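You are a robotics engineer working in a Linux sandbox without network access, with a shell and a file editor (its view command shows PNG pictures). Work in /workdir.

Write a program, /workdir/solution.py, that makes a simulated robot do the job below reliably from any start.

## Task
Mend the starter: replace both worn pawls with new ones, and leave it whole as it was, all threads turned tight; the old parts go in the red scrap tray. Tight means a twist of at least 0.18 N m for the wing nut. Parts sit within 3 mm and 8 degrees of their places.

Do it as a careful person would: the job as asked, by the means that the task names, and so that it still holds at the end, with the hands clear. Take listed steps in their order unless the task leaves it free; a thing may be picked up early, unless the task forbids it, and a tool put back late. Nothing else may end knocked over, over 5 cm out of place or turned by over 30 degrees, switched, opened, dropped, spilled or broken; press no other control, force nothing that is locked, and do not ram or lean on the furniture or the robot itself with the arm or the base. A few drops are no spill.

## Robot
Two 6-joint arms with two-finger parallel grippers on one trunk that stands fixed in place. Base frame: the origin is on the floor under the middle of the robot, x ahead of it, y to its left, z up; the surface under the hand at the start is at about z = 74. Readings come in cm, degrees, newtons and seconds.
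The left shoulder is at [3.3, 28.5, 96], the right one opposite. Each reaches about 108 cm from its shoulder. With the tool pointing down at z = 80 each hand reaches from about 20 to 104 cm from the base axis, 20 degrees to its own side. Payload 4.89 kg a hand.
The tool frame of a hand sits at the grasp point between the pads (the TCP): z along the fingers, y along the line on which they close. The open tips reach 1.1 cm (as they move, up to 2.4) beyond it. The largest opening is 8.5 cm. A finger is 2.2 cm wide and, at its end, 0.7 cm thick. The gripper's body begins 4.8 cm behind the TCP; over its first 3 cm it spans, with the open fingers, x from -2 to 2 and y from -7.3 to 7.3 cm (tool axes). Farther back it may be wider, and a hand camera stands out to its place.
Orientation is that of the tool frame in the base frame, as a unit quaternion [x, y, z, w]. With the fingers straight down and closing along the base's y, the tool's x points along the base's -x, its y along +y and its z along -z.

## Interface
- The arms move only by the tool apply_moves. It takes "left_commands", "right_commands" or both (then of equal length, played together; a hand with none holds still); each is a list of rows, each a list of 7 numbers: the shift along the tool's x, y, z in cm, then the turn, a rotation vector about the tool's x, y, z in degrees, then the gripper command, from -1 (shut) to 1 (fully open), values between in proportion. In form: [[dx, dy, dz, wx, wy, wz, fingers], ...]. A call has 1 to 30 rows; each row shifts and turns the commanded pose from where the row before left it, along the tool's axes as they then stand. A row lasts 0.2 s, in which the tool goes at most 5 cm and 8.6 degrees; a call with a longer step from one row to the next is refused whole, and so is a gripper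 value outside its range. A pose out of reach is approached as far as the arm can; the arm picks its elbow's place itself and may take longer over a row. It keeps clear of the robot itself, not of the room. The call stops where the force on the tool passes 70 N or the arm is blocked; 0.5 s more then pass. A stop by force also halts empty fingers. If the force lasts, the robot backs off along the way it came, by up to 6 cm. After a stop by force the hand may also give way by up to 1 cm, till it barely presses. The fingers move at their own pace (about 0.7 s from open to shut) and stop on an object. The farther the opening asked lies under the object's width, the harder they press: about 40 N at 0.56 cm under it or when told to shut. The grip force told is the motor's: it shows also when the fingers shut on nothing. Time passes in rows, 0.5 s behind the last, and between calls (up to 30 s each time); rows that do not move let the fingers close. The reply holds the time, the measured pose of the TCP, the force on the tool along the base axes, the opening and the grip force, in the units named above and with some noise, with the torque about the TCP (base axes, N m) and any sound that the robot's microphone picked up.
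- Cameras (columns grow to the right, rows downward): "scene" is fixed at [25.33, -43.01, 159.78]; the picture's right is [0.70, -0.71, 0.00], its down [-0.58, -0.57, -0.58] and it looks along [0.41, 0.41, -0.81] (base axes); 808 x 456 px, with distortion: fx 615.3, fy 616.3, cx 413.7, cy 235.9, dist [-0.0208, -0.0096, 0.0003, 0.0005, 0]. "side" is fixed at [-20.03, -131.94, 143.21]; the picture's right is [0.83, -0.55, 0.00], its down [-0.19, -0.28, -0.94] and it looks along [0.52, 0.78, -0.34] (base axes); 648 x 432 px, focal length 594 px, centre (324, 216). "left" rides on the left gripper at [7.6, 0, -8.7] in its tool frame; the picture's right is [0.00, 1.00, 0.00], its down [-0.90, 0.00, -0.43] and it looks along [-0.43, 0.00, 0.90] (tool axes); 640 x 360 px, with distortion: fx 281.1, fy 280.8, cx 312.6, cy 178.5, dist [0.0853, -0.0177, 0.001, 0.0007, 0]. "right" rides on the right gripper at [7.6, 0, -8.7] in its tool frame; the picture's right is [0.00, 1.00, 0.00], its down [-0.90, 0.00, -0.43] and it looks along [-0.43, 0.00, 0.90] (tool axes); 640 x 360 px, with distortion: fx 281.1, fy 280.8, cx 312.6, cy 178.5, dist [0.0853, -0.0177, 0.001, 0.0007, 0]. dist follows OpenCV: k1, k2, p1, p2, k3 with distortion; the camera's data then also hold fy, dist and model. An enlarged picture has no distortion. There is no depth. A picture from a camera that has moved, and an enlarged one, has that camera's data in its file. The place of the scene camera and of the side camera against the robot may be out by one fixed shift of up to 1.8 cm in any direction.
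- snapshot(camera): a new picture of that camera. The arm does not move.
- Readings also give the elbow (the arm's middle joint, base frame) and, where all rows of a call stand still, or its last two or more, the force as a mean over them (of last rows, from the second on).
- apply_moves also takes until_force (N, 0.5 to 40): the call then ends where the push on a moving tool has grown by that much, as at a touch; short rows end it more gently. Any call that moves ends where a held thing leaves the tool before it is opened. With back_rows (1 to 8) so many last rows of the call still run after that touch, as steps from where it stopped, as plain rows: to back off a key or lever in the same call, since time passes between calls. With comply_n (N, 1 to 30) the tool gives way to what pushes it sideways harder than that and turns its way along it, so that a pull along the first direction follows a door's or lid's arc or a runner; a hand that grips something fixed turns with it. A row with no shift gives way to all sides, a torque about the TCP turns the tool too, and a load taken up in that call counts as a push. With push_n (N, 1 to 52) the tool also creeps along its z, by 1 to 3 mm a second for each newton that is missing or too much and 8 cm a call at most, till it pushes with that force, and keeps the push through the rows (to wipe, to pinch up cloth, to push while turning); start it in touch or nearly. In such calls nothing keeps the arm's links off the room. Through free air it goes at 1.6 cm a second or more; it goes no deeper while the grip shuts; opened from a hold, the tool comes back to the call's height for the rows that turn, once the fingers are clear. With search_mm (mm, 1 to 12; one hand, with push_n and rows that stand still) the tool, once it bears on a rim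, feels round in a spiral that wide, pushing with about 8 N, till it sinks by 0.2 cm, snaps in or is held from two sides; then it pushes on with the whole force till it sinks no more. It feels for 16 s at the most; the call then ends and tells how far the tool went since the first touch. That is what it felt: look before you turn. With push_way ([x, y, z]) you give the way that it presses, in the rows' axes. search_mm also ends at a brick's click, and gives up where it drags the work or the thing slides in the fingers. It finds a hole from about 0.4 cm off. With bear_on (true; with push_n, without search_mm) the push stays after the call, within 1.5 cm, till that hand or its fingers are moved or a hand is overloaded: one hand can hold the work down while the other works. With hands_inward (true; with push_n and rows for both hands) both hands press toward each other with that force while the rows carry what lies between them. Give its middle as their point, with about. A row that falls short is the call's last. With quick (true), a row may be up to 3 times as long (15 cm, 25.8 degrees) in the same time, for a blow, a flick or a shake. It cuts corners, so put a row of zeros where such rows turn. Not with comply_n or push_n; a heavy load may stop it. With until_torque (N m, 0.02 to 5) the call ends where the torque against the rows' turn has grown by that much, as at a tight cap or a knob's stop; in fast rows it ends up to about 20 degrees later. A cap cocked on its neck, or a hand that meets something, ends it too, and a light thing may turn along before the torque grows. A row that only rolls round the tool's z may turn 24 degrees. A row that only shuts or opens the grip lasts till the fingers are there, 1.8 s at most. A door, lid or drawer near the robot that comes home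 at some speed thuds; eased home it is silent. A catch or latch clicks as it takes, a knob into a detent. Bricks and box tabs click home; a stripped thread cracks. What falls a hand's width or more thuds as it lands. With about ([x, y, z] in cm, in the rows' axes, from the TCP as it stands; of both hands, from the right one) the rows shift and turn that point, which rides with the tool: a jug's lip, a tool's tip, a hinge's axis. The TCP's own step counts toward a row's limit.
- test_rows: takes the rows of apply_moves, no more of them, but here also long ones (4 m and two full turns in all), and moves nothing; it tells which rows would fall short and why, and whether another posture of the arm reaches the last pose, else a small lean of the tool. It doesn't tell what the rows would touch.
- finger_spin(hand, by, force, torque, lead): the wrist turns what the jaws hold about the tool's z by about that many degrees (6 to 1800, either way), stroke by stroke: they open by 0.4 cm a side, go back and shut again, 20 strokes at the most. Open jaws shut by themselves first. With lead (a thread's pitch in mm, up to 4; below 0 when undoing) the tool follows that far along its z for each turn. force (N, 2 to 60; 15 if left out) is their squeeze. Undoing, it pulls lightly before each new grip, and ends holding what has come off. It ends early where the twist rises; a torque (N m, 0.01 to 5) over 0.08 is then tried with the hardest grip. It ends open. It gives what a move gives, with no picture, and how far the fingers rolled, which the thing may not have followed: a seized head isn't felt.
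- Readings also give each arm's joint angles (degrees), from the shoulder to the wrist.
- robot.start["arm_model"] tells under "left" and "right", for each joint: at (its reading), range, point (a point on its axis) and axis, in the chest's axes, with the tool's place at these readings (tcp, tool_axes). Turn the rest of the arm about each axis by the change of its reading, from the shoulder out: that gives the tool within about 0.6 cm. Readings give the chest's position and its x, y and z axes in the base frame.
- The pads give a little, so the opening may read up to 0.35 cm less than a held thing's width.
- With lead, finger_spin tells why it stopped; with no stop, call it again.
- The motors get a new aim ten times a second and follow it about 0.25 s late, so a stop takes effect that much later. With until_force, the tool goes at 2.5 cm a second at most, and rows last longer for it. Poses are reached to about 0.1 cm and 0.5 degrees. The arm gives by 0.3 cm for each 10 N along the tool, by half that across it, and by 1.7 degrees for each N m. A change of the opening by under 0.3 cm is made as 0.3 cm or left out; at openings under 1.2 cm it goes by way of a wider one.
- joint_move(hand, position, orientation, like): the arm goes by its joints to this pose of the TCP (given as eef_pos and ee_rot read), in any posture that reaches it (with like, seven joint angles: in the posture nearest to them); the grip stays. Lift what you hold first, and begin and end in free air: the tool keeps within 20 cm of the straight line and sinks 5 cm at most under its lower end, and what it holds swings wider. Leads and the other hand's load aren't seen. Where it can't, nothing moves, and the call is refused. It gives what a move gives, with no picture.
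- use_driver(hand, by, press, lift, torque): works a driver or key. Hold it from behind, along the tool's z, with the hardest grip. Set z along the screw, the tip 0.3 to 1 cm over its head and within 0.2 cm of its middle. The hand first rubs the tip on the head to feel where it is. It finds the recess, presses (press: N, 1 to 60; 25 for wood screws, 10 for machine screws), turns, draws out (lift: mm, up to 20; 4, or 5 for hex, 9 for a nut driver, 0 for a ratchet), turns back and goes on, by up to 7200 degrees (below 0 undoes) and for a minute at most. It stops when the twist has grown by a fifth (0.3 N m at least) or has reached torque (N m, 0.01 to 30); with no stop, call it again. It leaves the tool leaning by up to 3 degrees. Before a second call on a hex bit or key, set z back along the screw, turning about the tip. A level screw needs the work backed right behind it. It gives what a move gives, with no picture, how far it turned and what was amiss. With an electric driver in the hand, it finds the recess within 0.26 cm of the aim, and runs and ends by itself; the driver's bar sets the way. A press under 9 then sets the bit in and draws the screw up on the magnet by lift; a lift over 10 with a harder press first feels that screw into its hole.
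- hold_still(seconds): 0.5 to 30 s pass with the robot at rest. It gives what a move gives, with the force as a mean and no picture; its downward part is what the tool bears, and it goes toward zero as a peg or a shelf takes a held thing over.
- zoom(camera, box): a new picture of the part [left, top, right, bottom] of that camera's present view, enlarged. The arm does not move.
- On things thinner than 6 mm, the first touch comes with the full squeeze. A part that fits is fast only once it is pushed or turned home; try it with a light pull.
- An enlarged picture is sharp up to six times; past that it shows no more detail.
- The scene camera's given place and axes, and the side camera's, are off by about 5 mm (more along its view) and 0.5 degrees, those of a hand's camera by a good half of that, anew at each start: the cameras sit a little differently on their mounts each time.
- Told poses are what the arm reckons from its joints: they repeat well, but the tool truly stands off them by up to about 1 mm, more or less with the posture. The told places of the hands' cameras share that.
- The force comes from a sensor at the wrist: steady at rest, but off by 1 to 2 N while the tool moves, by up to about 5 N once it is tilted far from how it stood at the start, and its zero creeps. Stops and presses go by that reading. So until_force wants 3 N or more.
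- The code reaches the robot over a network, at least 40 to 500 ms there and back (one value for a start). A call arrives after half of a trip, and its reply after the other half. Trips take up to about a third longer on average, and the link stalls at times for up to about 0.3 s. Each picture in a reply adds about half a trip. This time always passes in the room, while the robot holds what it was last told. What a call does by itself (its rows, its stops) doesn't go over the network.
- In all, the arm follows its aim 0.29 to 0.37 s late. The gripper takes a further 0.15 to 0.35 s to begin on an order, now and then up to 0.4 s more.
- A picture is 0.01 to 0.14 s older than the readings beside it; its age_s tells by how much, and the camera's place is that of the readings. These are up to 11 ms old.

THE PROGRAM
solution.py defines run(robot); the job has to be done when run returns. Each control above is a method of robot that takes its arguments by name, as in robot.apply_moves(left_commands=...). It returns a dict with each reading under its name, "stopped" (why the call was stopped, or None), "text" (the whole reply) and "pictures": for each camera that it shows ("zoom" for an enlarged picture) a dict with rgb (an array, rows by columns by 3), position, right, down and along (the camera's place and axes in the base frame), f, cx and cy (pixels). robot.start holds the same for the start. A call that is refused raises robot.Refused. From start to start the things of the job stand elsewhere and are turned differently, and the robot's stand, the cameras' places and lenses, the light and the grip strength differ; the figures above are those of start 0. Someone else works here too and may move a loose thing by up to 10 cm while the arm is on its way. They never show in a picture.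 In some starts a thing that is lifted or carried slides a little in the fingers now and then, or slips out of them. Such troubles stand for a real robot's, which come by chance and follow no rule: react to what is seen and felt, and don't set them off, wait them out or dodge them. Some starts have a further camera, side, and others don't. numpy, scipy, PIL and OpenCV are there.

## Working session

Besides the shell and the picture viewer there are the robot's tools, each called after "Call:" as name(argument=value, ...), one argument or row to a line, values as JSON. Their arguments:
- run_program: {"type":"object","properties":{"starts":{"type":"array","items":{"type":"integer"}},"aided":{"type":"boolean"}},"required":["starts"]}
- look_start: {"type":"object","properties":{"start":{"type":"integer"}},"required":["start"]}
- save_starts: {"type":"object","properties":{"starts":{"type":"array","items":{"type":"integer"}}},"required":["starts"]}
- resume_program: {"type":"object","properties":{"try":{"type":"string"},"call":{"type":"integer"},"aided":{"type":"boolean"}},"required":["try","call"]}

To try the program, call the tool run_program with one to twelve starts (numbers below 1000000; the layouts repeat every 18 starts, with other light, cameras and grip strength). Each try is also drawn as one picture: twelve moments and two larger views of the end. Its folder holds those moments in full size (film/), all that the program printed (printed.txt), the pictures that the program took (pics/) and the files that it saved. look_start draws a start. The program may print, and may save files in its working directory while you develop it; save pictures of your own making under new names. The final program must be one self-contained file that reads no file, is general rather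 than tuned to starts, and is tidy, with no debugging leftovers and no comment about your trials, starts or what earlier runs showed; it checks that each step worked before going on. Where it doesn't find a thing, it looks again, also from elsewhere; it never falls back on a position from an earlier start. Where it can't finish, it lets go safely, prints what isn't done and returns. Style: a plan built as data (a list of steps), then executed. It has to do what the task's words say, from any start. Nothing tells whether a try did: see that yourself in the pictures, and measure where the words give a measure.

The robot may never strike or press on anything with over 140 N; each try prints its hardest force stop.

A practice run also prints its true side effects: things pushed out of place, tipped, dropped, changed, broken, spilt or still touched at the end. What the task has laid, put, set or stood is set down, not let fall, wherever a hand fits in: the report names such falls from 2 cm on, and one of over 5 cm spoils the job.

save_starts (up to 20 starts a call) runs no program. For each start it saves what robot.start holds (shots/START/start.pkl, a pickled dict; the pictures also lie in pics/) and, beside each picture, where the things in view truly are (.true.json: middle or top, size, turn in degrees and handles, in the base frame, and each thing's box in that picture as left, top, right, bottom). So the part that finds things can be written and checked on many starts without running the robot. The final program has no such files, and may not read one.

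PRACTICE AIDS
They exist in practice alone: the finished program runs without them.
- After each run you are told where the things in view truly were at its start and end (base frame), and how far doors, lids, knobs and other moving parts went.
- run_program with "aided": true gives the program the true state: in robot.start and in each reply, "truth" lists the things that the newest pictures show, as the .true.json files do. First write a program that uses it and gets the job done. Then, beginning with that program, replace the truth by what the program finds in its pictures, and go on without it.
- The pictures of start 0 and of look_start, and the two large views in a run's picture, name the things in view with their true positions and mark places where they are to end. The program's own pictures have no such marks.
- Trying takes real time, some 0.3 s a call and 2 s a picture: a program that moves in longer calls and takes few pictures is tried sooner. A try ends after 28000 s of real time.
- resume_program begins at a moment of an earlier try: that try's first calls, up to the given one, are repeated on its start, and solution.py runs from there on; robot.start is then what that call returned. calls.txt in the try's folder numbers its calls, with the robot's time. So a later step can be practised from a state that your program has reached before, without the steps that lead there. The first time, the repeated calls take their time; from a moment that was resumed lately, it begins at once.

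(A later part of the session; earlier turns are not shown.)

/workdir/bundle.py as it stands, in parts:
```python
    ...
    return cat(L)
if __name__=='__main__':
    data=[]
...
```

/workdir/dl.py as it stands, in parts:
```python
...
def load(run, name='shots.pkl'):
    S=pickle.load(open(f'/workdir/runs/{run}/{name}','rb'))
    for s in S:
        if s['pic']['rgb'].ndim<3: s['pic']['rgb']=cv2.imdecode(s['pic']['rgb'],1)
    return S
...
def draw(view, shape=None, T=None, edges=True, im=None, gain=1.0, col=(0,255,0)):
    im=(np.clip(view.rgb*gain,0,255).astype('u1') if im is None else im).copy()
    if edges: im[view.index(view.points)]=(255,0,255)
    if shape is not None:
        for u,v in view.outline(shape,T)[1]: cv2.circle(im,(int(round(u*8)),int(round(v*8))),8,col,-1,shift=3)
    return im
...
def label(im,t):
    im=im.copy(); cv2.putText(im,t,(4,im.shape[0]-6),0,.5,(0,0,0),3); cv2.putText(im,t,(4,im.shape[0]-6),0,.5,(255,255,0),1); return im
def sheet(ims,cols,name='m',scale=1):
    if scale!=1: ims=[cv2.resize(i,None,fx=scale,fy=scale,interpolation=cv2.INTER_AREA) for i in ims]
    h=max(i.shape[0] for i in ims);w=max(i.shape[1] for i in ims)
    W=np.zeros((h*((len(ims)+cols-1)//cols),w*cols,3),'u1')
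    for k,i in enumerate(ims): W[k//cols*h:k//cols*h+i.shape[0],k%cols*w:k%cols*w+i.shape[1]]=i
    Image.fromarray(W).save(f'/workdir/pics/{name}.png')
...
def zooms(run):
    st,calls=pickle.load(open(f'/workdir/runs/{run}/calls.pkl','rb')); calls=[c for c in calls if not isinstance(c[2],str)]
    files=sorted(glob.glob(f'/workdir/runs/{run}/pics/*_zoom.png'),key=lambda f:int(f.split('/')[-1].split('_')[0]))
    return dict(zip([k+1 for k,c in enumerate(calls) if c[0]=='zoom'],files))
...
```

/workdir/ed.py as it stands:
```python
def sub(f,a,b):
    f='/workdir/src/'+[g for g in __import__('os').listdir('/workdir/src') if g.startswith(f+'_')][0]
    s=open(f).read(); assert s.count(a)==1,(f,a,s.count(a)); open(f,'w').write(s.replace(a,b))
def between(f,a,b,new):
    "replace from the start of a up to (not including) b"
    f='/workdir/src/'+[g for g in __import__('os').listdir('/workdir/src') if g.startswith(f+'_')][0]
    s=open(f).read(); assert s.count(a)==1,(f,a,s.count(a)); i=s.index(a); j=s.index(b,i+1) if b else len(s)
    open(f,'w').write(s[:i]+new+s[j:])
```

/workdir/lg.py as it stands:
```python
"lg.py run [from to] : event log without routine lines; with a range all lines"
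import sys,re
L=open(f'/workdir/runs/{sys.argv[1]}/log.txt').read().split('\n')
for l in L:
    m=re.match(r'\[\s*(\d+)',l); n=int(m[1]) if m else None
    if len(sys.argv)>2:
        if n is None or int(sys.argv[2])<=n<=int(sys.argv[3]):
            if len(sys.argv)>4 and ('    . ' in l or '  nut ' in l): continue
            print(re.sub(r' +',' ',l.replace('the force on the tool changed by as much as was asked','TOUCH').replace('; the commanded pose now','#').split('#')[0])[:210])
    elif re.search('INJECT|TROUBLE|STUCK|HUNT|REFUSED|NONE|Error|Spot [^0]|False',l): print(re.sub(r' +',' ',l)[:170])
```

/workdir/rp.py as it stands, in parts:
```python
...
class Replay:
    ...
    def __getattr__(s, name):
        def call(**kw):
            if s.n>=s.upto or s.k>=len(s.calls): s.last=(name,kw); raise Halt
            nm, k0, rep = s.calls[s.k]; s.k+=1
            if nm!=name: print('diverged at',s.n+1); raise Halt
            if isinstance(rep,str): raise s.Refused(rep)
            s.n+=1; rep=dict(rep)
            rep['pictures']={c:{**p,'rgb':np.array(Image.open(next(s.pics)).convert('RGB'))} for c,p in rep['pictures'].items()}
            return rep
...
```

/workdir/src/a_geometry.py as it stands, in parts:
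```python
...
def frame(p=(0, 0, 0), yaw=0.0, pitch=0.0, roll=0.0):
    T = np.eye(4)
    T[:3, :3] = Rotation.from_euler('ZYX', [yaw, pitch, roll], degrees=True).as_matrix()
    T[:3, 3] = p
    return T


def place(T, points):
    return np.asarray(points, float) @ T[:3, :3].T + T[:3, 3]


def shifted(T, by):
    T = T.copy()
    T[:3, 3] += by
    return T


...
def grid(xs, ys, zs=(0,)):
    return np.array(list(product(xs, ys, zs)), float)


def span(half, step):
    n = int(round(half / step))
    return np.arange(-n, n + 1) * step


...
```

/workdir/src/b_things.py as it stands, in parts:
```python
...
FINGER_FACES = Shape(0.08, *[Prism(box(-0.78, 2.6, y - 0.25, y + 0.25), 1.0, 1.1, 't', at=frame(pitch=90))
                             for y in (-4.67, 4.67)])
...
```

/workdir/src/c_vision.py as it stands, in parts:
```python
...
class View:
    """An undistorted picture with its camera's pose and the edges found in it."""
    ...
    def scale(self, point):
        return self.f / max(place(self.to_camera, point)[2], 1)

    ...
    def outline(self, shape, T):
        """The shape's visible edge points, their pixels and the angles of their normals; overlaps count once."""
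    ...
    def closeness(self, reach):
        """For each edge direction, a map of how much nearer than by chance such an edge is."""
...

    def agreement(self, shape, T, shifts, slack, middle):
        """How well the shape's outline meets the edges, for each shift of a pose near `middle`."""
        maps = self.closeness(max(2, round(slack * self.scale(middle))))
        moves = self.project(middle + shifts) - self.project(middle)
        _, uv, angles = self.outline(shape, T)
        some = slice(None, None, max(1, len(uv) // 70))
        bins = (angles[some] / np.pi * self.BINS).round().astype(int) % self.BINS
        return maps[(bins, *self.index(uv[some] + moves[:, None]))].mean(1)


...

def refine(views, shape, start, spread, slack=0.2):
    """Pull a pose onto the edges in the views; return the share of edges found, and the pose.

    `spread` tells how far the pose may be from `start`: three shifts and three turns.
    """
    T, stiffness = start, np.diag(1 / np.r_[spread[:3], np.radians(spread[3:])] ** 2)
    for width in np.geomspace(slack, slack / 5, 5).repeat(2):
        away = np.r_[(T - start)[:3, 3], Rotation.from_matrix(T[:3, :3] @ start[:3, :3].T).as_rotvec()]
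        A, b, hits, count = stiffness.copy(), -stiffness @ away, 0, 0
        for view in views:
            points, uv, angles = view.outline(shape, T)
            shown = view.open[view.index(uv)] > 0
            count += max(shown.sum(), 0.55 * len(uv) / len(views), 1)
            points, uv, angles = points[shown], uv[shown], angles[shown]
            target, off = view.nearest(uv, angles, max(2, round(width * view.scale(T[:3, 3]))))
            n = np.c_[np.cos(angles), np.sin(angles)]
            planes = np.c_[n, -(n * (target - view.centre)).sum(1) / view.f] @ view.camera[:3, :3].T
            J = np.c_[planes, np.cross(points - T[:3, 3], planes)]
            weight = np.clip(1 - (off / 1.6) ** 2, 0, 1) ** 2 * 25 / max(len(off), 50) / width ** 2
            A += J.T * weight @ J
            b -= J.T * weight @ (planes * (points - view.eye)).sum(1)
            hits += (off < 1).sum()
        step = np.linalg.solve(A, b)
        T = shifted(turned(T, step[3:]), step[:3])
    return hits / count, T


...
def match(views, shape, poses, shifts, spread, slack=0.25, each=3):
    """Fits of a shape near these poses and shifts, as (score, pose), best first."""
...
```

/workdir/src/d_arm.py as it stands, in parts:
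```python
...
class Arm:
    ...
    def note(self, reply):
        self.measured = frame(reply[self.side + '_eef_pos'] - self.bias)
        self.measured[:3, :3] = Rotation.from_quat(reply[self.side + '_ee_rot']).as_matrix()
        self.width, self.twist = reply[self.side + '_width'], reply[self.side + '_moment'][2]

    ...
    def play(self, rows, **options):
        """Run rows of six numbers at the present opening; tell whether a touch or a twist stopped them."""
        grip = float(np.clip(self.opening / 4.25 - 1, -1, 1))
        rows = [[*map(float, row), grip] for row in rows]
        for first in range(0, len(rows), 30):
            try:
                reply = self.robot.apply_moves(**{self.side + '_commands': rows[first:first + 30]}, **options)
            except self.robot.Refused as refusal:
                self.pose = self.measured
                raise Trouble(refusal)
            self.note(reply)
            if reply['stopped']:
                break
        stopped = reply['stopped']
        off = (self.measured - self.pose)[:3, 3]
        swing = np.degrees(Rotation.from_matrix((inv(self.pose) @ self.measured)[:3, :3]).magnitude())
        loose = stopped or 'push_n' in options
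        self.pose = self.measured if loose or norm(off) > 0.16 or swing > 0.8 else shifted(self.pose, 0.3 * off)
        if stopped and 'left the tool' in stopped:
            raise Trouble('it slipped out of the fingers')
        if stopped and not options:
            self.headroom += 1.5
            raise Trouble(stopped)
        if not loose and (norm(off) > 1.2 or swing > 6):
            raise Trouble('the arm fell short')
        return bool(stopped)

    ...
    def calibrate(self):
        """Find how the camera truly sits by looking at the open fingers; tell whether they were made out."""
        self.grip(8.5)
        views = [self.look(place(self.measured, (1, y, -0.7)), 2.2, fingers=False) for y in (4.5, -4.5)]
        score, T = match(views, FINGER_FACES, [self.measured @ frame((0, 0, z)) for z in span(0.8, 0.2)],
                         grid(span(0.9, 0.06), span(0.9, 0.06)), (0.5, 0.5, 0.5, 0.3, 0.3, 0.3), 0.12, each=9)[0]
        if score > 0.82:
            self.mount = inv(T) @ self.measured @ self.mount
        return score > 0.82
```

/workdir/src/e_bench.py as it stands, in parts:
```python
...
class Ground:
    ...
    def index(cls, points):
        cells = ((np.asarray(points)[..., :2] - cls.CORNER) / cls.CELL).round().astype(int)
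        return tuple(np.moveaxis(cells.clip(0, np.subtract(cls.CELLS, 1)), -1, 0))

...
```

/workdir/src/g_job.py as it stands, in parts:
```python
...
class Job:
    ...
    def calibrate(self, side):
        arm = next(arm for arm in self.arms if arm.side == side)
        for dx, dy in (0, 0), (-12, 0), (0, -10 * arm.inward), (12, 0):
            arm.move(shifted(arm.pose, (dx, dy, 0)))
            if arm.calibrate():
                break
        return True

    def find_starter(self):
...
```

```bash
cd /workdir && export OMP_NUM_THREADS=1 && cat rp.py && grep -h "calibrated" runs/01[456]_*/log.txt | awk '{print $4,$5,$6}' | sed 's/\[.*//' | sort | uniq -c; grep -c "calibrated.*False" runs/01[3456]_*/log.txt | grep -v ":0"; cat > t20.py <<'E'
from dl import *
import sys
def cal_sets(run):
    st,calls=pickle.load(open(f'/workdir/runs/{run}/calls.pkl','rb')); calls=[c for c in calls if not isinstance(c[2],str)]
    Z=zooms(run); out=[]; last=st
    class R: start=st
    arms={s:Arm(R,s) for s in ('left','right')}
    log=open(f'/workdir/runs/{run}/log.txt').read()
    import re
    for m in re.finditer(r'\[\s*(\d+)\s+\d+\] calibrated (\w+) (\w+)',log):
        n,side=int(m[1]),m[2]; arm=arms[side]
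        prev=[c for c in calls[:n] if c[0]=='apply_moves' and side+'_commands' in c[1]][-1]; arm.note(prev[2])
        V=[View({**calls[k-1][2]['pictures']['zoom'],'rgb':np.array(Image.open(Z[k]).convert('RGB'))},arm.measured@arm.mount) for k in (n-1,n)]
        out.append((n,side,m[3],arm.measured.copy(),arm.mount.copy(),V))
    return out
if __name__=='__main__':
    ims=[]
    for a in sys.argv[1:]:
        run,n=a.split(':')
        n,side,ok,M,mount,V=next(c for c in cal_sets(run) if c[0]==int(n))
        fits=match(V, FINGER_FACES, [M @ frame((0, 0, z)) for z in span(0.8, 0.2)], grid(span(0.9, 0.06), span(0.9, 0.06)), (0.5, 0.5, 0.5, 0.3, 0.3, 0.3), 0.12, each=9)
        print(a,side,[(round(float(s),2),(inv(M)@T)[:3,3].round(2).tolist()) for s,T in fits[:4]])
        for v in V: ims.append(label(draw(v,FINGER_FACES,fits[0][1],gain=1.5),f'{a} {fits[0][0]:.2f}'))
    sheet(ims,2)
E
python t20.py 016_start30:3 016_start30:15 016_start31:6
```

```text
"replay a recorded run with its own solution.py (or the current src) up to a call"
import pickle, sys, numpy as np, glob, io
from PIL import Image
class Halt(BaseException): pass
class Replay:
    class Refused(Exception): pass
    def __init__(s, run, upto):
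        s.dir=f'/workdir/runs/{run}'; s.start, s.calls = pickle.load(open(s.dir+'/calls.pkl','rb')); s.k=0; s.n=0; s.upto=upto
        s.pics=iter(sorted(glob.glob(s.dir+'/pics/*_zoom.png'),key=lambda f:int(f.split('/')[-1].split('_')[0])))
    def __getattr__(s, name):
        def call(**kw):
            if s.n>=s.upto or s.k>=len(s.calls): s.last=(name,kw); raise Halt
            nm, k0, rep = s.calls[s.k]; s.k+=1
            if nm!=name: print('diverged at',s.n+1); raise Halt
            if isinstance(rep,str): raise s.Refused(rep)
            s.n+=1; rep=dict(rep)
            rep['pictures']={c:{**p,'rgb':np.array(Image.open(next(s.pics)).convert('RGB'))} for c,p in rep['pictures'].items()}
            return rep
        return call
def replay(run, upto, hook=None):
    G={'__name__':'rp'}; exec(compile(open(f'/workdir/runs/{run}/solution.py').read(),'sol','exec'),G)
    G['DEV'].update(log=io.StringIO(), replay=True); G['views']=[]
    G['spy'](G['Arm'],'look',lambda r,*a,**k:(G['views'].append((G['DEV']['n'],r)), G['views'].__delitem__(slice(0,-40))))
    if hook: hook(G)
    r=Replay(run,upto)
    try: G['run'](r)
    except Halt: pass
    return G, G['DEV']['job'], r
      8 calibrated left False
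     28 calibrated left True
     10 calibrated right False
     28 calibrated right True
runs/015_start33/log.txt:1
runs/016_start27/log.txt:1
runs/016_start30/log.txt:8
runs/016_start31/log.txt:4
runs/016_start33/log.txt:4
016_start30:3 right [(0.61, [0.6, -0.25, -0.4]), (0.6, [0.6, -0.25, -0.5]), (0.6, [0.05, 0.16, 0.69]), (0.59, [0.6, -0.25, -0.5])]
016_start30:15 left [(0.67, [0.48, -0.16, -0.16]), (0.66, [0.48, -0.17, -0.18]), (0.66, [0.48, -0.16, -0.15]), (0.58, [0.48, -0.16, 0.23])]
016_start31:6 left [(0.7, [0.14, 0.29, -0.16]), (0.67, [0.14, 0.29, 0.03]), (0.59, [0.14, 0.29, 0.4]), (0.52, [0.14, 0.29, 0.77])]
```

View /workdir/pics/m.png

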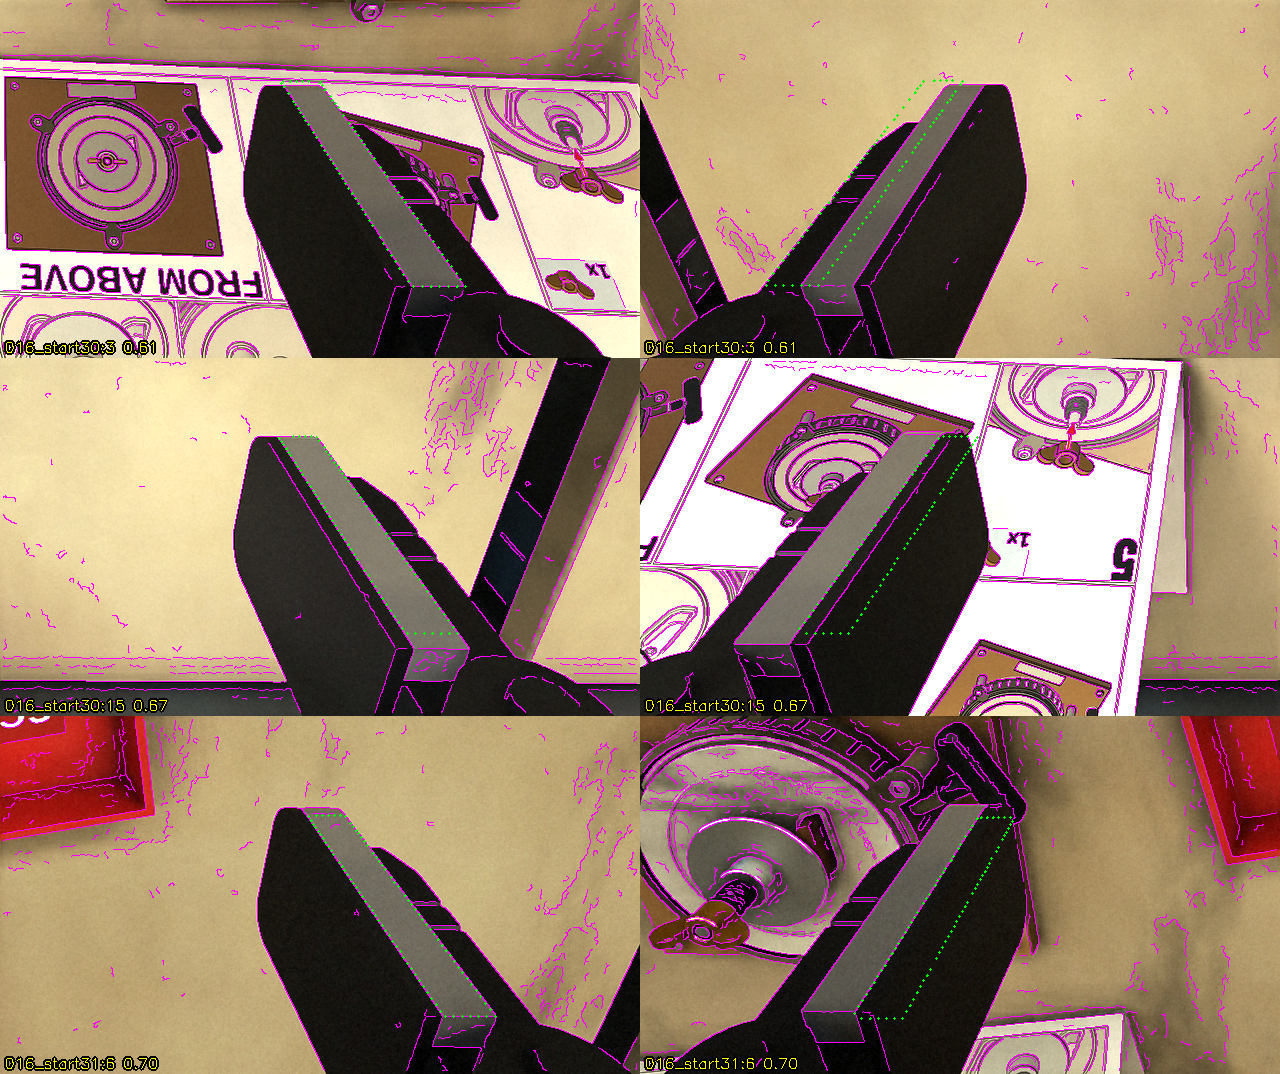

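```bash
cd /workdir && export OMP_NUM_THREADS=1 && python - <<'E'
from ed import *
between('c',"    def agreement(","def refine(",'''    def agreement(self, shape, T, shifts, slack):
        """How well the shape's outline meets the edges, for each shift of a pose."""
        maps = self.closeness(int(np.clip(round(slack * self.scale(T[:3, 3])), 2, 20)))
        points, _, angles = self.outline(shape, T)
        some = slice(None, None, max(1, len(points) // 70))
        bins = (angles[some] / np.pi * self.BINS).round().astype(int) % self.BINS
        p = place(self.to_camera, points[some]).T[:, None] + (shifts @ self.camera[:3, :3]).T[..., None]
        uv = np.moveaxis(p[:2] / np.maximum(p[2], 0.5), 0, -1) * self.f + self.centre
        return maps[(bins, *self.index(uv))].mean(1)


def search(views, shape, poses, shifts, slack):
    """The best of the shifts for each of the poses, as (score, pose), best first."""
    found = []
    for T in poses:
        scores = sum(view.agreement(shape, T, shifts, slack) for view in views)
        found.append((scores.max(), shifted(T, shifts[scores.argmax()])))
    return sorted(found, key=lambda item: -item[0])


''')
E
cat > t21.py <<'E'
from t20 import *
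import time
for d in sorted(glob.glob('/workdir/runs/01[3456]_*')):
    run=d.split('/')[-1]; row=[]
    for n,side,ok,M,mount,V in cal_sets(run):
        t0=time.time()
        fits=match(V, FINGER_FACES, [M @ frame((0, 0, z)) for z in span(1.2, 0.15)], grid(span(1.2, 0.06), span(1.2, 0.06)), (0.5, 0.5, 0.5, 0.3, 0.3, 0.3), 0.12, each=9)
        s,T=fits[0]; good=sum(norm((T2-T)[:3,3])<0.04 for _,T2 in fits); nxt=max([s2 for s2,T2 in fits if norm((T2-T)[:3,3])>0.1],default=0)
        row.append(f"{side[0]}{'' if ok=='True' else '!'} {s:.2f}/{nxt:.2f} x{good} {(inv(M)@T)[:3,3].round(2).tolist()}")
    print(run,*row,sep=' | ')
E
python t21.py
```

```text
Traceback (most recent call last):
  File "/workdir/t21.py", line 5, in <module>
    for n,side,ok,M,mount,V in cal_sets(run):
                               ~~~~~~~~^^^^^
  File "/workdir/t20.py", line 13, in cal_sets
    V=[View({**calls[k-1][2]['pictures']['zoom'],'rgb':np.array(Image.open(Z[k]).convert('RGB'))},arm.measured@arm.mount) for k in (n-1,n)]
                                                                           ~^^^
KeyError: 2
```

```bash
cd /workdir && export OMP_NUM_THREADS=1 && ls runs/013_start11/pics | head -3; sed -i "s/01\[3456\]_\*/01[456]_*/" t21.py && python t21.py; df -h /workdir | tail -1
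```

```text
014_start12 | r 0.95/0.80 x4 [0.29, -0.12, -0.09] | l 0.96/0.78 x4 [-0.16, -0.27, 0.32]
014_start13 | r 0.97/0.79 x4 [-0.12, -0.11, 0.55] | l 0.96/0.81 x4 [-0.22, -0.26, -0.09]
014_start15 | r 0.97/0.80 x4 [0.12, -0.01, -0.27] | l 0.97/0.82 x3 [-0.1, -0.38, -0.26]
014_start16 | r 0.95/0.77 x4 [0.06, 0.0, -0.1] | l 0.93/0.75 x4 [0.2, -0.28, 0.16]
014_start17 | r 0.95/0.78 x4 [-0.24, 0.28, 0.36] | l 0.98/0.78 x5 [0.04, -0.1, 0.11]
014_start4 | r 0.97/0.79 x4 [-0.06, 0.1, -0.09] | l 0.96/0.80 x3 [0.16, -0.05, -0.25]
014_start5 | r 0.95/0.81 x4 [0.16, -0.22, -0.14] | l 0.97/0.79 x3 [-0.11, -0.16, 0.55]
014_start7 | r 0.96/0.79 x3 [0.13, -0.01, 0.33] | l 0.96/0.82 x3 [0.04, 0.01, 0.25]
014_start8 | r 0.97/0.78 x4 [0.15, 0.19, -0.0] | l 0.96/0.77 x4 [0.17, 0.08, 0.4]
014_start9 | r 0.97/0.79 x3 [0.06, -0.19, 0.14] | l 0.95/0.79 x5 [-0.1, -0.14, 0.08]
015_start18 | r 0.94/0.78 x4 [0.11, 0.05, 0.15] | l 0.96/0.78 x5 [-0.3, -0.08, 0.09]
015_start19 | r 0.97/0.79 x4 [-0.02, 0.13, 0.23] | l 0.95/0.78 x4 [0.03, -0.08, 0.06]
015_start20 | r 0.95/0.82 x2 [-0.28, -0.25, -0.02] | l 0.93/0.79 x4 [0.02, -0.07, 0.05]
015_start21 | r 0.93/0.79 x3 [-0.15, 0.1, 0.26] | l 0.95/0.78 x4 [-0.01, -0.1, 0.54]
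015_start22 | r 0.98/0.78 x4 [0.26, -0.03, 0.25] | l 0.98/0.83 x5 [-0.4, 0.22, -0.01]
015_start23 | r 0.97/0.79 x4 [-0.06, 0.11, 0.08] | l 0.98/0.82 x3 [0.17, 0.11, 0.28]
015_start24 | r 0.96/0.80 x4 [-0.04, -0.03, 0.3] | l 0.98/0.78 x4 [0.05, -0.04, -0.06]
015_start25 | r 0.97/0.87 x2 [0.11, -0.08, -0.3] | l 0.97/0.78 x4 [0.07, -0.57, 0.06]
015_start28 | r 0.98/0.79 x4 [0.06, 0.01, 0.46] | l 0.95/0.79 x4 [0.22, -0.56, 0.16]
015_start33 | r! 0.96/0.84 x3 [0.33, -0.22, -0.09] | r 0.95/0.88 x3 [0.33, -0.22, -0.09] | l 0.96/0.78 x4 [-0.17, -0.21, 0.42]
016_start19 | r 0.97/0.79 x4 [-0.02, 0.13, 0.23] | l 0.96/0.78 x4 [0.03, -0.09, 0.06]
016_start21 | r 0.93/0.79 x3 [-0.15, 0.1, 0.26] | l 0.95/0.78 x4 [-0.01, -0.1, 0.54]
016_start23 | r 0.97/0.79 x4 [-0.06, 0.11, 0.08] | l 0.98/0.82 x3 [0.17, 0.11, 0.28]
016_start25 | r 0.97/0.87 x2 [0.11, -0.08, -0.3] | l 0.96/0.78 x4 [0.07, -0.57, 0.06]
016_start26 | r 0.95/0.76 x4 [0.12, -0.21, 0.5] | l 0.95/0.78 x4 [0.07, -0.38, 0.64]
016_start27 | r! 0.93/0.77 x3 [0.37, -0.05, 0.07] | r 0.94/0.78 x5 [0.38, -0.05, 0.08] | l 0.97/0.85 x4 [-0.14, -0.11, -0.37]
016_start29 | r 0.96/0.80 x4 [-0.23, 0.1, 0.45] | l 0.96/0.76 x3 [0.08, -0.27, -0.12]
016_start30 | r! 0.95/0.79 x3 [0.39, -0.09, -0.19] | r! 0.92/0.65 x5 [0.39, -0.09, -0.19] | r! 0.95/0.84 x4 [0.39, -0.09, -0.2] | r! 0.93/0.84 x4 [0.39, -0.09, -0.19] | l! 0.96/0.76 x4 [0.8, -0.4, -0.62] | l! 0.96/0.76 x4 [0.8, -0.4, -0.62] | l! 0.96/0.79 x4 [0.8, -0.39, -0.61] | l! 0.97/0.80 x3 [0.8, -0.39, -0.61]
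016_start31 | r 0.97/0.78 x4 [-0.07, 0.18, 0.23] | l! 0.98/0.80 x3 [0.48, 0.04, -0.43] | l! 0.97/0.79 x4 [0.48, 0.04, -0.43] | l! 0.97/0.80 x4 [0.48, 0.04, -0.43] | l! 0.98/0.80 x4 [0.48, 0.04, -0.44]
016_start33 | r! 0.96/0.84 x3 [0.33, -0.22, -0.09] | r! 0.95/0.80 x3 [0.33, -0.22, -0.09] | r! 0.97/0.79 x4 [0.32, -0.22, -0.09] | r! 0.95/0.79 x4 [0.33, -0.22, -0.09] | l 0.96/0.78 x4 [-0.17, -0.21, 0.42]
/dev/vda        252G  3.5G   78G   5% /ls: cannot access 'runs/013_start11/pics': No such file or directory
```

```bash
cd /workdir && export OMP_NUM_THREADS=1 && python - <<'E'
from ed import *
between('d',"        score, T = match(views, FINGER_FACES","        return score > 0.82",'''        poses = [self.measured @ frame((0, 0, z)) for z in span(1.5, 0.15)]
        shifts = grid(span(1.5, 0.06), span(1.5, 0.06))
        score, T = match(views, FINGER_FACES, poses, shifts, (0.5, 0.5, 0.5, 0.3, 0.3, 0.3), 0.12, each=9)[0]
        if score > 0.82:
            self.mount = inv(T) @ self.measured @ self.mount
''')
sub('g','''            if arm.calibrate():
                break
        return True
''','''            if arm.calibrate():
                return True
        return False
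''')
E
python lg.py 016_start21; python lg.py 016_start33; grep "identify brake" runs/016_start21/log.txt | sed 's/  */ /g' | cut -c1-190 | head -12;  grep "identify brake" runs/016_start33/log.txt | sed 's/  */ /g' | awk '{ if ($6==2) print }' | cut -c1-190 | tail -22
```

```text
[122 216] INJECT wing nut [68.3 10.21 81.26] yaw -125 tilt 0 from stud [-7.2 0.3 7.3]
[124 219] TROUBLE it slipped out of the fingers
[131 228] HUNT wing nut [68.31 10.21 75.7 ]
[160 284] INJECT brake spring [67.14 10.22 79.79] yaw 15 tilt 0 from stud [-8.4 0.3 5.8]
[162 286] TROUBLE it slipped out of the fingers
[169 295] HUNT brake spring [67.14 10.23 75.7 ]
[284 518] TROUBLE the arm fell short
[289 529] HUNT brake spring [67.14 10.23 75.7 ]
[405 743] TROUBLE the arm fell short
[409 751] HUNT brake spring [67.14 10.23 75.7 ]
[679 1226] STUCK a part is nowhere to be seen
[ 3 2] calibrated right False [ 7.66 0.01 -8.56]
[ 6 4] calibrated right False [ 7.66 0.01 -8.56]
[ 9 7] calibrated right False [ 7.66 0.01 -8.56]
[ 12 9] calibrated right False [ 7.66 0.01 -8.56]
[150 274] INJECT brake spring [65.76 3.98 82.44] yaw 11 tilt 0 from stud [ 0.1 -5.7 8.4]
[152 277] TROUBLE it slipped out of the fingers
[164 296] CHOOSE left Spot 65 w 1.5 2.6 tool [65.86 6.2 80.95] [-91.96 -25. ] held [ 0.11 -0. 2.16] True
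[250 479] INJECT new pawl [70.91 4.41 79.6 ] yaw 37 tilt 0 from stud [ 5.3 -5.2 5.6]
[252 483] TROUBLE it slipped out of the fingers
[263 500] CHOOSE left Spot 65 w 3.39 4.49 tool [71.17 3.05 77.95] [-60.68 -0. ] held [-0. -0.03 2.3 ] True
[353 702] INJECT brake spring [65.67 8.52 84.85] yaw 40 tilt 0 from stud [ 0. -1.1 10.8]
[355 706] TROUBLE it slipped out of the fingers
[362 714] HUNT brake spring [65.66 8.49 80.12]
[720 1375] STUCK a part is nowhere to be seen
[154 269] identify brake spring 2 at [75.5 9.9 81.4] 0.73 [75.53 9.96 81.39] yaw 1 tilt 0 | true [75.5, 10.0, 81.4] yaw -90.0 tilt 0 err [ 0.03 -0.04 -0.01]
[169 295] identify brake spring 2 at [67.1 10.2 75.7] 0.22 [68.26 9.24 78.5 ] yaw 2 tilt 0 | true [-30.3, -114.9, 0.8] yaw 127.0 tilt 90 err [ 98.56 124.14 77.7 ]
[173 302] identify brake spring 1 at [111.9 75.1 74.6] 0 None | true [-30.3, -114.9, 0.8] yaw 127.0 tilt 90 err [142.17 190.04 73.8 ]
[174 302] identify brake spring 1 at [72.6 29.7 74.6] 0.26 [75.9 31.6 75.2] yaw -1 tilt 0 | true [-30.3, -114.9, 0.8] yaw 127.0 tilt 90 err [106.2 146.5 74.4]
[175 302] identify brake spring 1 at [67.1 10.2 75.7] 0.35 [68.2 9.41 78.45] yaw -91 tilt 90 | true [-30.3, -114.9, 0.8] yaw 127.0 tilt 90 err [ 98.5 124.31 77.65]
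[176 302] identify brake spring 1 at [67.1 5.2 75.7] 0.34 [68.35 8.29 78.45] yaw 11 tilt 90 | true [-30.3, -114.9, 0.8] yaw 127.0 tilt 90 err [ 98.65 123.19 77.65]
[177 302] identify brake spring 1 at [67.1 15.2 75.7] 0.14 [70.18 16. 78.45] yaw -109 tilt 90 | true [-30.3, -114.9, 0.8] yaw 127.0 tilt 90 err [100.48 130.9 77.65]
[178 302] identify brake spring 1 at [72.1 10.2 78.8] 0 None | true [-30.3, -114.9, 0.8] yaw 127.0 tilt 90 err [102.44 125.13 78. ]
[179 302] identify brake spring 1 at [62.1 15.2 74.6] 0 None | true [-30.3, -114.9, 0.8] yaw 127.0 tilt 90 err [ 92.44 130.13 73.8 ]
[180 302] identify brake spring 1 at [72.1 5.2 78.8] 0.26 [71.59 3.85 78.65] yaw 41 tilt 90 | true [-30.3, -114.9, 0.8] yaw 127.0 tilt 90 err [101.89 118.75 77.85]
[181 302] identify brake spring 1 at [72.1 15.2 78.8] 0.31 [71.5 15.96 78.65] yaw 55 tilt 90 | true [-30.3, -114.9, 0.8] yaw 127.0 tilt 90 err [101.8 130.86 77.85]
[185 326] identify brake spring 1 at [ 80.6 -57.8 74.6] 0 None | true [-30.3, -114.9, 0.8] yaw 127.0 tilt 90 err [110.94 57.07 73.8 ]
[178 329] identify brake spring 2 at [66.1 -7.4 75.3] 0.96 [66.13 -7.31 74.82] yaw -0 tilt 0 | true [66.0, -7.0, 74.8] yaw -120.0 tilt 0 err [ 0.13 -0.31 0.02]
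[346 687] identify brake spring 2 at [66.1 -7.3 74.8] 0.96 [66.15 -7.35 74.82] yaw 2 tilt 0 | true [66.0, -7.0, 74.8] yaw -120.0 tilt 0 err [ 0.15 -0.35 0.02]
[362 714] identify brake spring 2 at [65.7 8.5 80.1] 0.04 [65.6 9.99 80.77] yaw 154 tilt 115 | true [64.0, -2.7, 74.8] yaw 180.0 tilt 90 err [ 1.6 12.69 5.97]
[384 758] identify brake spring 2 at [64.3 -3. 74.8] 0.41 [64.02 -3.04 74.75] yaw 58 tilt 90 | true [64.0, -2.7, 74.8] yaw 180.0 tilt 90 err [ 0.02 -0.34 -0.05]
[417 811] identify brake spring 2 at [82.3 -1.5 74.7] 0 None | true [64.0, -2.7, 74.8] yaw 180.0 tilt 90 err [18.27 1.22 -0.05]
[422 823] identify brake spring 2 at [ 95.8 -47.9 74.8] 0 None | true [64.0, -2.7, 74.8] yaw 180.0 tilt 90 err [ 31.8 -45.21 -0.05]
[438 854] identify brake spring 2 at [52.6 4.7 74.7] 0 None | true [64.0, -2.7, 74.8] yaw 180.0 tilt 90 err [-11.44 7.37 -0.05]
[442 862] identify brake spring 2 at [70.3 3.9 75.3] 0.16 [72.58 5.53 75.85] yaw 108 tilt 90 | true [64.0, -2.7, 74.8] yaw 180.0 tilt 90 err [8.58 8.23 1.05]
[508 979] identify brake spring 2 at [64.2 -3. 74.7] 0.43 [63.66 -2.91 74.75] yaw 88 tilt 90 | true [64.0, -2.7, 74.8] yaw 180.0 tilt 90 err [-0.34 -0.21 -0.05]
[513 993] identify brake spring 2 at [63.1 20.5 78.5] 0.33 [61.35 18.29 78.85] yaw 53 tilt 90 | true [64.0, -2.7, 74.8] yaw 180.0 tilt 90 err [-2.65 20.99 4.05]
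[547 1054] identify brake spring 2 at [61.7 19.7 78.7] 0.34 [60.02 19.16 78.1 ] yaw -65 tilt 93 | true [64.0, -2.7, 74.8] yaw 180.0 tilt 90 err [-3.98 21.86 3.3 ]
[551 1062] identify brake spring 2 at [64.8 22.8 74.7] 0.43 [63. 20.72 78.18] yaw 125 tilt 102 | true [64.0, -2.7, 74.8] yaw 180.0 tilt 90 err [-1. 23.42 3.38]
[555 1070] identify brake spring 2 at [63. 20.7 78.2] 0.42 [63.44 21.07 77.33] yaw 8 tilt 57 | true [64.0, -2.7, 74.8] yaw 180.0 tilt 90 err [-0.56 23.77 2.53]
[595 1141] identify brake spring 2 at [81.9 -1.6 74.7] 0 None | true [64.0, -2.7, 74.8] yaw 180.0 tilt 90 err [17.91 1.1 -0.05]
[621 1187] identify brake spring 2 at [52.4 4.2 74.7] 0 None | true [64.0, -2.7, 74.8] yaw 180.0 tilt 90 err [-11.6 6.89 -0.05]
[626 1200] identify brake spring 2 at [ 63.2 -29.8 74.7] 0 None | true [64.0, -2.7, 74.8] yaw 180.0 tilt 90 err [ -0.8 -27.09 -0.05]
[656 1256] identify brake spring 2 at [62.9 -1.8 76.5] 0.46 [64.11 -3.18 74.75] yaw -93 tilt 90 | true [64.0, -2.7, 74.8] yaw 180.0 tilt 90 err [ 0.11 -0.48 -0.05]
[660 1264] identify brake spring 2 at [64.1 -3.2 74.8] 0.48 [64.07 -3.15 74.75] yaw -77 tilt 90 | true [64.0, -2.7, 74.8] yaw 180.0 tilt 90 err [ 0.07 -0.45 -0.05]
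[696 1329] identify brake spring 2 at [59.7 19.7 78.9] 0.31 [61.6 16.57 78.08] yaw 7 tilt 51 | true [64.0, -2.7, 74.8] yaw 180.0 tilt 90 err [-2.4 19.27 3.28]
[700 1338] identify brake spring 2 at [62.8 21.6 79.6] 0.29 [64.49 20.3 74.8 ] yaw 1 tilt 0 | true [64.0, -2.7, 74.8] yaw 180.0 tilt 90 err [ 0.49 23. -0. ]
[716 1367] identify brake spring 2 at [65.4 20.9 75.4] 0.47 [63.56 20.99 77.02] yaw -139 tilt 95 | true [64.0, -2.7, 74.8] yaw 180.0 tilt 90 err [-0.44 23.69 2.22]
[720 1375] identify brake spring 2 at [63.6 21. 77. ] 0.48 [63.51 20.98 77.04] yaw -23 tilt 65 | true [64.0, -2.7, 74.8] yaw 180.0 tilt 90 err [-0.49 23.68 2.24]
```

```bash
cd /workdir && python lg.py 016_start21 278 289 | cut -c1-260; python lg.py 016_start21 402 406 | cut -c1-260; python - <<'E'
import pickle
st,calls=pickle.load(open('/workdir/runs/016_start21/calls.pkl','rb')); calls=[c for c in calls if not isinstance(c[2],str)]
print(calls[283][2]['text'][:1500])
E
```

```text
[278 503] . l 6 [72.34, 20.7, 89.54] q7 39.9 w 2.59 F [0.4, 0.1, -0.3] Mz 0.01 
[280 506] . l 11 [72.3, 20.68, 85.31] q7 -39.9 w 2.59 F [0.5, -0.3, 0.3] Mz 0.01 
[281 506] identify brake spring 2 at [72.3 20.6 78.8] 0.38 [73.23 21.33 77.5 ] yaw -2 tilt 49 | true [-30.3, -114.9, 0.8] yaw 127.0 tilt 90 err [103.53 136.23 76.7 ]
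[282 516] . l 28 [75.27, 87.24, 109.66] q7 -57.8 w 2.59 F [0.3, 0.0, 0.1] Mz 0.03 
[284 518] . l 17 [80.34, 85.61, 103.9] q7 -43.9 w 2.59 F [0.4, 0.3, 0.0] Mz 0.01 
[284 518] TROUBLE the arm fell short
[285 525] . l 30 [67.83, 15.01, 82.35] q7 -44.1 w 2.59 F [0.8, 0.5, -0.3] Mz 0.03 
[286 526] . l 2 [67.02, 10.32, 82.46] q7 -40.0 w 2.59 F [0.1, 0.5, 0.4] Mz 0.02 
[288 529] . l 11 [67.03, 10.35, 82.48] q7 39.7 w 2.59 F [0.0, 0.1, -0.4] Mz 0.0 
[289 529] identify brake spring 2 at [67.1 10.2 75.7] 0.33 [69.47 8.43 79. ] yaw -1 tilt 0 | true [-30.3, -114.9, 0.8] yaw 127.0 tilt 90 err [ 99.77 123.33 78.2 ]
[289 529] HUNT brake spring [67.14 10.23 75.7 ]

[403 735] . l 11 [73.43, 21.37, 83.37] q7 -40.0 w 2.59 F [0.3, 0.2, 0.0] Mz 0.02 
[404 735] identify brake spring 2 at [73.4 21.3 76.9] 0.4 [73.33 21.42 77.38] yaw 14 tilt 38 | true [-30.3, -114.9, 0.8] yaw 127.0 tilt 90 err [103.63 136.32 76.58]
[405 743] . l 29 [97.52, 53.38, 81.32] q7 -44.1 w 2.59 F [0.6, 0.4, -0.8] Mz 0.03 
[405 743] TROUBLE the arm fell short
[406 748] . l 22 [67.05, 10.31, 84.01] q7 -40.0 w 2.59 F [0.6, 0.3, -0.7] Mz 0.02 

time_s: 518.0
left_eef_pos: [80.34, 85.61, 103.9]
left_ee_rot: [0.039, 0.999, -0.001, 0.001]
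left_contact_force: [0.4, 0.3, 0.0]
left_moment: [-0.03, 0.04, 0.01]
left_width: 2.59
left_gripper_force: 0.0
left_joint angles: [-39.4, 66.2, 0.0, 1.4, 67.6, 89.8, -43.9]
left_elbow: [36.5, 66.1, 113.1]
left hand out of reach, approached as far as the arm can: row 3 (row 3: joint 3 at its end (1 is at the shoulder); short by 2.3 cm and 3.0 degrees)
right_eef_pos: [44.96, -42.15, 102.89]
right_ee_rot: [0.002, 1.0, 0.002, -0.002]
right_contact_force: [-1.4, 0.1, 0.9]
right_moment: [0.0, -0.21, -0.01]
right_width: 8.51
right_gripper_force: 0.0
right_joint angles: [-20.4, -15.4, 0.0, 119.9, 104.3, 89.8, -20.2]
right_elbow: [-4.3, -37.4, 137.01]
left joints allow a turn about the tool's z of: [130.0, -220.0]
chest position: [0.01, -0.0, 96.0]
chest axes: [[1.0, -0.0002, 0.0], [0.0002, 1.0, 0.0], [0.0, 0.0, 1.0]]
```

```bash
cd /workdir && python lg.py 016_start19; python lg.py 016_start23; grep -n "thread did not" -B14 runs/016_start19/log.txt | sed 's/  */ /g' | cut -c1-220
```

```text
[199 373] INJECT worn pawl [77.95 26.12 78.25] yaw -172 tilt 0 from stud [-2.5 26.2 4.2]
[201 376] TROUBLE it slipped out of the fingers
[308 586] INJECT wing nut [ 7.359e+01 -5.000e-02 8.149e+01] yaw 104 tilt 0 from stud [-6.9 0. 7.5]
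[310 589] TROUBLE it slipped out of the fingers
[317 598] HUNT wing nut [73.6 -0.06 78.3 ]
[347 668] TROUBLE the thread did not take
[350 672] TROUBLE it slipped out of the fingers
[195 372] INJECT worn pawl [79.1 13.53 84.19] yaw -173 tilt 0 from stud [-1.4 3.5 10.2]
[197 375] TROUBLE it slipped out of the fingers
[204 385] HUNT worn pawl [79.11 13.53 78.8 ]
[279 557] CHOOSE left Tray w 3.0 4.1 tool [80.9 22.81 76.71] [70. -0.] held [ 0.82 -0.09 2.16] False
[305 614] TROUBLE the fingers did not get hold of it
[310 621] HUNT new pawl [70.1 -3.01 74.54]
[346 706] INJECT new pawl [72.98 3.7 78.87] yaw 119 tilt 0 from stud [-7.6 -6.3 4.9]
[348 709] TROUBLE it slipped out of the fingers
[355 718] CHOOSE left Spot 65 w 3.39 4.49 tool [72.57 3. 77.73] [ 13.75 -25. ] held [-0.34 -0.03 2.46] True
365-[338 646] . r 8 {'until_force': 8} [67.55, -4.9, 76.69] q7 84.4 w 2.6 F [-0.5, 0.2, -0.3] Mz 0.01 
366-[339 647] . r 2 [67.55, -4.9, 76.68] q7 84.4 w 1.49 F [-0.2, 0.5, -0.5] Mz 0.02 
367-[340 648] . r 3 {'until_force': 15} [67.56, -4.91, 77.04] q7 84.4 w 1.49 F [-0.6, 0.9, -1.2] Mz 0.0 
368-[341 650] . r 2 [67.56, -4.91, 78.06] q7 84.4 w 1.49 F [-0.4, 0.3, -1.3] Mz 0.01 
369-[342 656] . r 28 [80.4, -0.07, 86.75] q7 -120.1 w 1.49 F [-1.0, 0.6, -1.0] Mz 0.0 
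370-[342 656] held was [0. 0. 1.66] yaw -0 tilt 180
371-[343 656] ingrasp 0.71
372-[343 656] ingrasp 0.8
373-[343 656] held [0.01 0.01 1.72] yaw 0 tilt 179 lean -1 | true [80.5, -0.1, 85.1] yaw 140.0 tilt 0 err [-0.08 -0. -0.07]
374-[344 657] . r 1 [80.44, -0.07, 86.72] q7 -120.2 w 1.49 F [-0.5, 0.4, -1.2] Mz 0.0 
375-[345 660] . r 11 {'until_force': 5} [80.49, -0.04, 85.66] q7 -120.2 w 1.49 F [-0.3, 0.5, -0.9] Mz 0.0 ["stopped in row 9 (right hand): the force on the tool changed by as much as was asked; the commanded pose now lie
376-[345 660] lowered -0.06
377-[346 666] . r 29 {'push_n': 4, 'until_torque': 0.22} [80.52, -0.04, 85.58] q7 110.1 w 1.49 F [-2.4, 1.0, 3.7] Mz 0.04 
378-[347 668] . r 5 {'until_force': 4} [80.51, -0.04, 85.58] q7 110.3 w 1.49 F [-0.4, 0.8, -2.6] Mz 0.02 
379:[347 668] TROUBLE the thread did not take
```

```bash
cd /workdir && for r in runs/01[456]_*; do grep -A1 "'push_n': 4" $r/log.txt | sed 's/  */ /g' | sed "s/\[\"stopped.*/STOP/" | cut -c1-140 | tr '\n' ' ' | sed 's/{[^}]*}//g; s/q7 [-0-9.]* //g'; echo; done; python lg.py 016_start19 347 360 | cut -c1-200
```

```text
[323 616] . r 29  [65.48, 0.09, 85.53] w 1.48 F [0.1, -0.1, 3.9] Mz 0.03  [324 618] . r 5  [65.49, 0.08, 85.53] w 1.48 F [-0.8, 0.2, -0.8] Mz 0.01 STOP 
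[375 698] . l 29  [65.52, 9.99, 85.54] w 1.48 F [0.4, 0.5, 3.4] Mz 0.03  [376 699] . l 5  [65.51, 10.0, 85.54] w 1.48 F [-0.5, 0.7, -0.3] Mz 0.02 STOP 
[421 797] . l 29  [65.54, 10.02, 85.55] w 1.47 F [-2.0, 0.2, 3.0] Mz 0.03  [422 798] . l 5  [65.54, 10.02, 85.55] w 1.47 F [-2.0, 0.7, -1.1] Mz -0.02 STOP 
[311 621] . l 29  [75.5, 5.0, 85.55] w 1.49 F [0.5, 2.1, 3.3] Mz 0.07  [312 623] . l 5  [75.5, 5.0, 85.55] w 1.49 F [0.0, 0.1, -0.7] Mz 0.03 STOP 
[372 766] . l 29  [75.52, 4.99, 85.49] w 1.47 F [-1.3, 2.7, 2.9] Mz 0.05  [373 768] . l 5  [75.52, 4.99, 85.49] w 1.47 F [-0.8, 0.1, -0.4] Mz 0.0 STOP 
[313 652] . r 29  [75.5, -0.1, 85.57] w 1.47 F [-0.3, -0.1, 3.7] Mz 0.05  [314 654] . r 5  [75.5, -0.1, 85.57] w 1.47 F [0.7, 0.1, -1.2] Mz 0.0 STOP 
[306 595] . l 29  [80.48, 9.94, 85.55] w 1.47 F [2.9, 2.2, 4.6] Mz 0.01  [307 597] . l 5  [80.48, 9.94, 85.55] w 1.47 F [1.6, 0.6, 0.4] Mz -0.01 STOP 
[368 707] . r 29  [85.52, -9.98, 85.54] w 1.48 F [-1.4, 3.2, 3.2] Mz 0.03  [369 708] . r 5  [85.52, -9.98, 85.54] w 1.48 F [-0.1, 0.7, 1.0] Mz -0.02 STOP 
[306 575] . r 29  [80.51, -10.03, 85.57] w 1.47 F [2.3, 0.3, 3.6] Mz 0.04  [307 576] . r 5  [80.51, -10.03, 85.57] w 1.47 F [0.3, -0.1, 0.4] Mz -0.01 STOP 
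[371 718] . r 29  [65.52, -4.92, 85.53] w 1.48 F [1.0, -2.4, 2.4] Mz 0.04  [372 720] . r 5  [65.54, -4.92, 85.54] w 1.48 F [2.5, -2.2, 0.2] Mz 0.04 STOP 
[483 1097] . r 29  [65.58, -5.02, 85.6] w 1.47 F [-2.9, -2.9, 2.5] Mz 0.06  [484 1099] . r 5  [65.57, -5.02, 85.6] w 1.47 F [0.4, -0.5, 0.7] Mz 0.04 STOP 

[358 665] . r 29  [75.5, -5.01, 85.53] w 1.48 F [-3.5, 0.8, 3.8] Mz 0.05  [359 667] . r 5  [75.5, -5.0, 85.53] w 1.48 F [-1.0, 0.2, -0.7] Mz 0.04 STOP 

[381 693] . r 29  [75.53, -0.09, 85.6] w 1.49 F [0.3, 0.4, 3.4] Mz 0.03  [382 695] . r 5  [75.54, -0.09, 85.6] w 1.49 F [-0.3, 0.4, -0.2] Mz -0.03 STOP 

[311 642] . r 29  [70.52, -5.0, 85.58] w 1.47 F [0.3, -0.3, 2.9] Mz 0.04  [312 644] . r 5  [70.52, -5.0, 85.58] w 1.47 F [-0.2, -0.5, -0.4] Mz 0.0 STOP 
[399 807] . r 29  [85.47, -10.08, 85.53] w 1.48 F [-0.4, 3.1, 3.8] Mz 0.04  [400 809] . r 5  [85.47, -10.08, 85.53] w 1.48 F [-0.9, 0.6, -0.5] Mz 0.04 STOP 
[409 820] . l 29  [75.49, 9.95, 85.56] w 1.49 F [2.2, 2.3, 2.6] Mz 0.04  [410 822] . l 5  [75.49, 9.95, 85.56] w 1.49 F [1.3, 1.0, -0.7] Mz 0.03 STOP 

[346 666] . r 29  [80.52, -0.04, 85.58] w 1.49 F [-2.4, 1.0, 3.7] Mz 0.04  [347 668] . r 5  [80.51, -0.04, 85.58] w 1.49 F [-0.4, 0.8, -2.6] Mz 0.02  

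[444 903] . l 29  [80.57, 10.0, 85.59] w 1.48 F [2.0, -4.2, 4.0] Mz 0.05  [445 905] . l 5  [80.57, 10.0, 85.59] w 1.48 F [2.3, -2.9, -0.6] Mz 0.02 STOP 
[423 869] . r 29  [85.52, -9.91, 85.59] w 1.48 F [-0.5, -0.2, 5.2] Mz 0.04  [424 871] . r 5  [85.52, -9.91, 85.59] w 1.48 F [-0.7, -0.6, -0.1] Mz -0.02 STOP 
[463 992] . r 29  [80.51, -10.03, 85.58] w 1.48 F [7.0, 1.4, 2.7] Mz 0.05  [464 993] . r 5  [80.51, -10.04, 85.58] w 1.48 F [4.1, 1.9, 0.0] Mz 0.02 STOP 
[357 774] . r 29  [65.49, -4.98, 85.59] w 1.48 F [-0.4, 0.3, 2.7] Mz 0.03  [358 776] . r 5  [65.51, -4.99, 85.6] w 1.48 F [-0.5, 0.0, 0.1] Mz 0.0 STOP 
[379 722] . r 29  [85.52, -5.01, 85.61] w 1.47 F [-0.4, -0.7, 2.5] Mz 0.03  [380 724] . r 5  [85.52, -5.01, 85.61] w 1.47 F [-0.5, -0.7, -0.9] Mz -0.01 STOP 



[347 668] . r 5 {'until_force': 4} [80.51, -0.04, 85.58] q7 110.3 w 1.49 F [-0.4, 0.8, -2.6] Mz 0.02 
[347 668] TROUBLE the thread did not take
[348 669] . r 2 [80.51, -0.04, 85.58] q7 110.2 w 1.49 F [-0.6, 0.8, -3.2] Mz 0.04 
[349 670] . r 2 [80.48, -0.09, 85.94] q7 110.2 w 1.49 F [1.1, 1.9, -21.4] Mz 0.01 
[350 672] . r 19 [78.21, 2.23, 87.57] q7 91.5 w 0.0 F [-0.4, 0.5, -0.8] Mz 0.01 ['stopped in row 3 (right hand): the held thing left the tool; the commanded pose is now the measured one']
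[350 672] TROUBLE it slipped out of the fingers
[351 672] . r 2 [78.23, 2.2, 87.53] q7 91.5 w 0.0 F [-0.2, 0.5, -0.6] Mz 0.01 
[352 674] . r 2 [78.3, 2.2, 90.0] q7 91.5 w 0.0 F [-0.5, 0.7, -1.5] Mz 0.01 
[353 675] . r 2 [78.28, 2.19, 90.01] q7 91.5 w 2.6 F [-0.7, 0.9, -0.6] Mz 0.01 
[354 677] . r 7 [78.26, 2.18, 87.61] q7 40.1 w 2.6 F [-0.2, 0.6, -0.2] Mz 0.0 
[356 681] . r 11 [78.23, 2.17, 87.6] q7 -40.3 w 2.6 F [-0.7, 1.0, -0.8] Mz 0.0 
[357 681] nut 0.69 [8.062e+01 3.000e-02 8.362e+01] yaw 107 tilt 1 | true [80.5, 0.0, 83.9] yaw -73.0 tilt 0 err [ 0.12 0.03 -0.28]
[357 681] identify wing nut 2 at [78.3 2.2 80.1] 0.69 [8.062e+01 3.000e-02 8.362e+01] yaw 107 tilt 1 | true [80.5, 0.0, 83.9] yaw -73.0 tilt 0 err [ 0.12 0.03 -0.28]
[358 687] . r 2 [80.58, 0.08, 90.18] q7 -40.0 w 2.6 F [-0.8, 0.1, -1.1] Mz 0.01 
[360 690] . r 11 [80.59, 0.05, 90.1] q7 40.1 w 2.6 F [-0.7, 0.7, -0.4] Mz 0.01 
```

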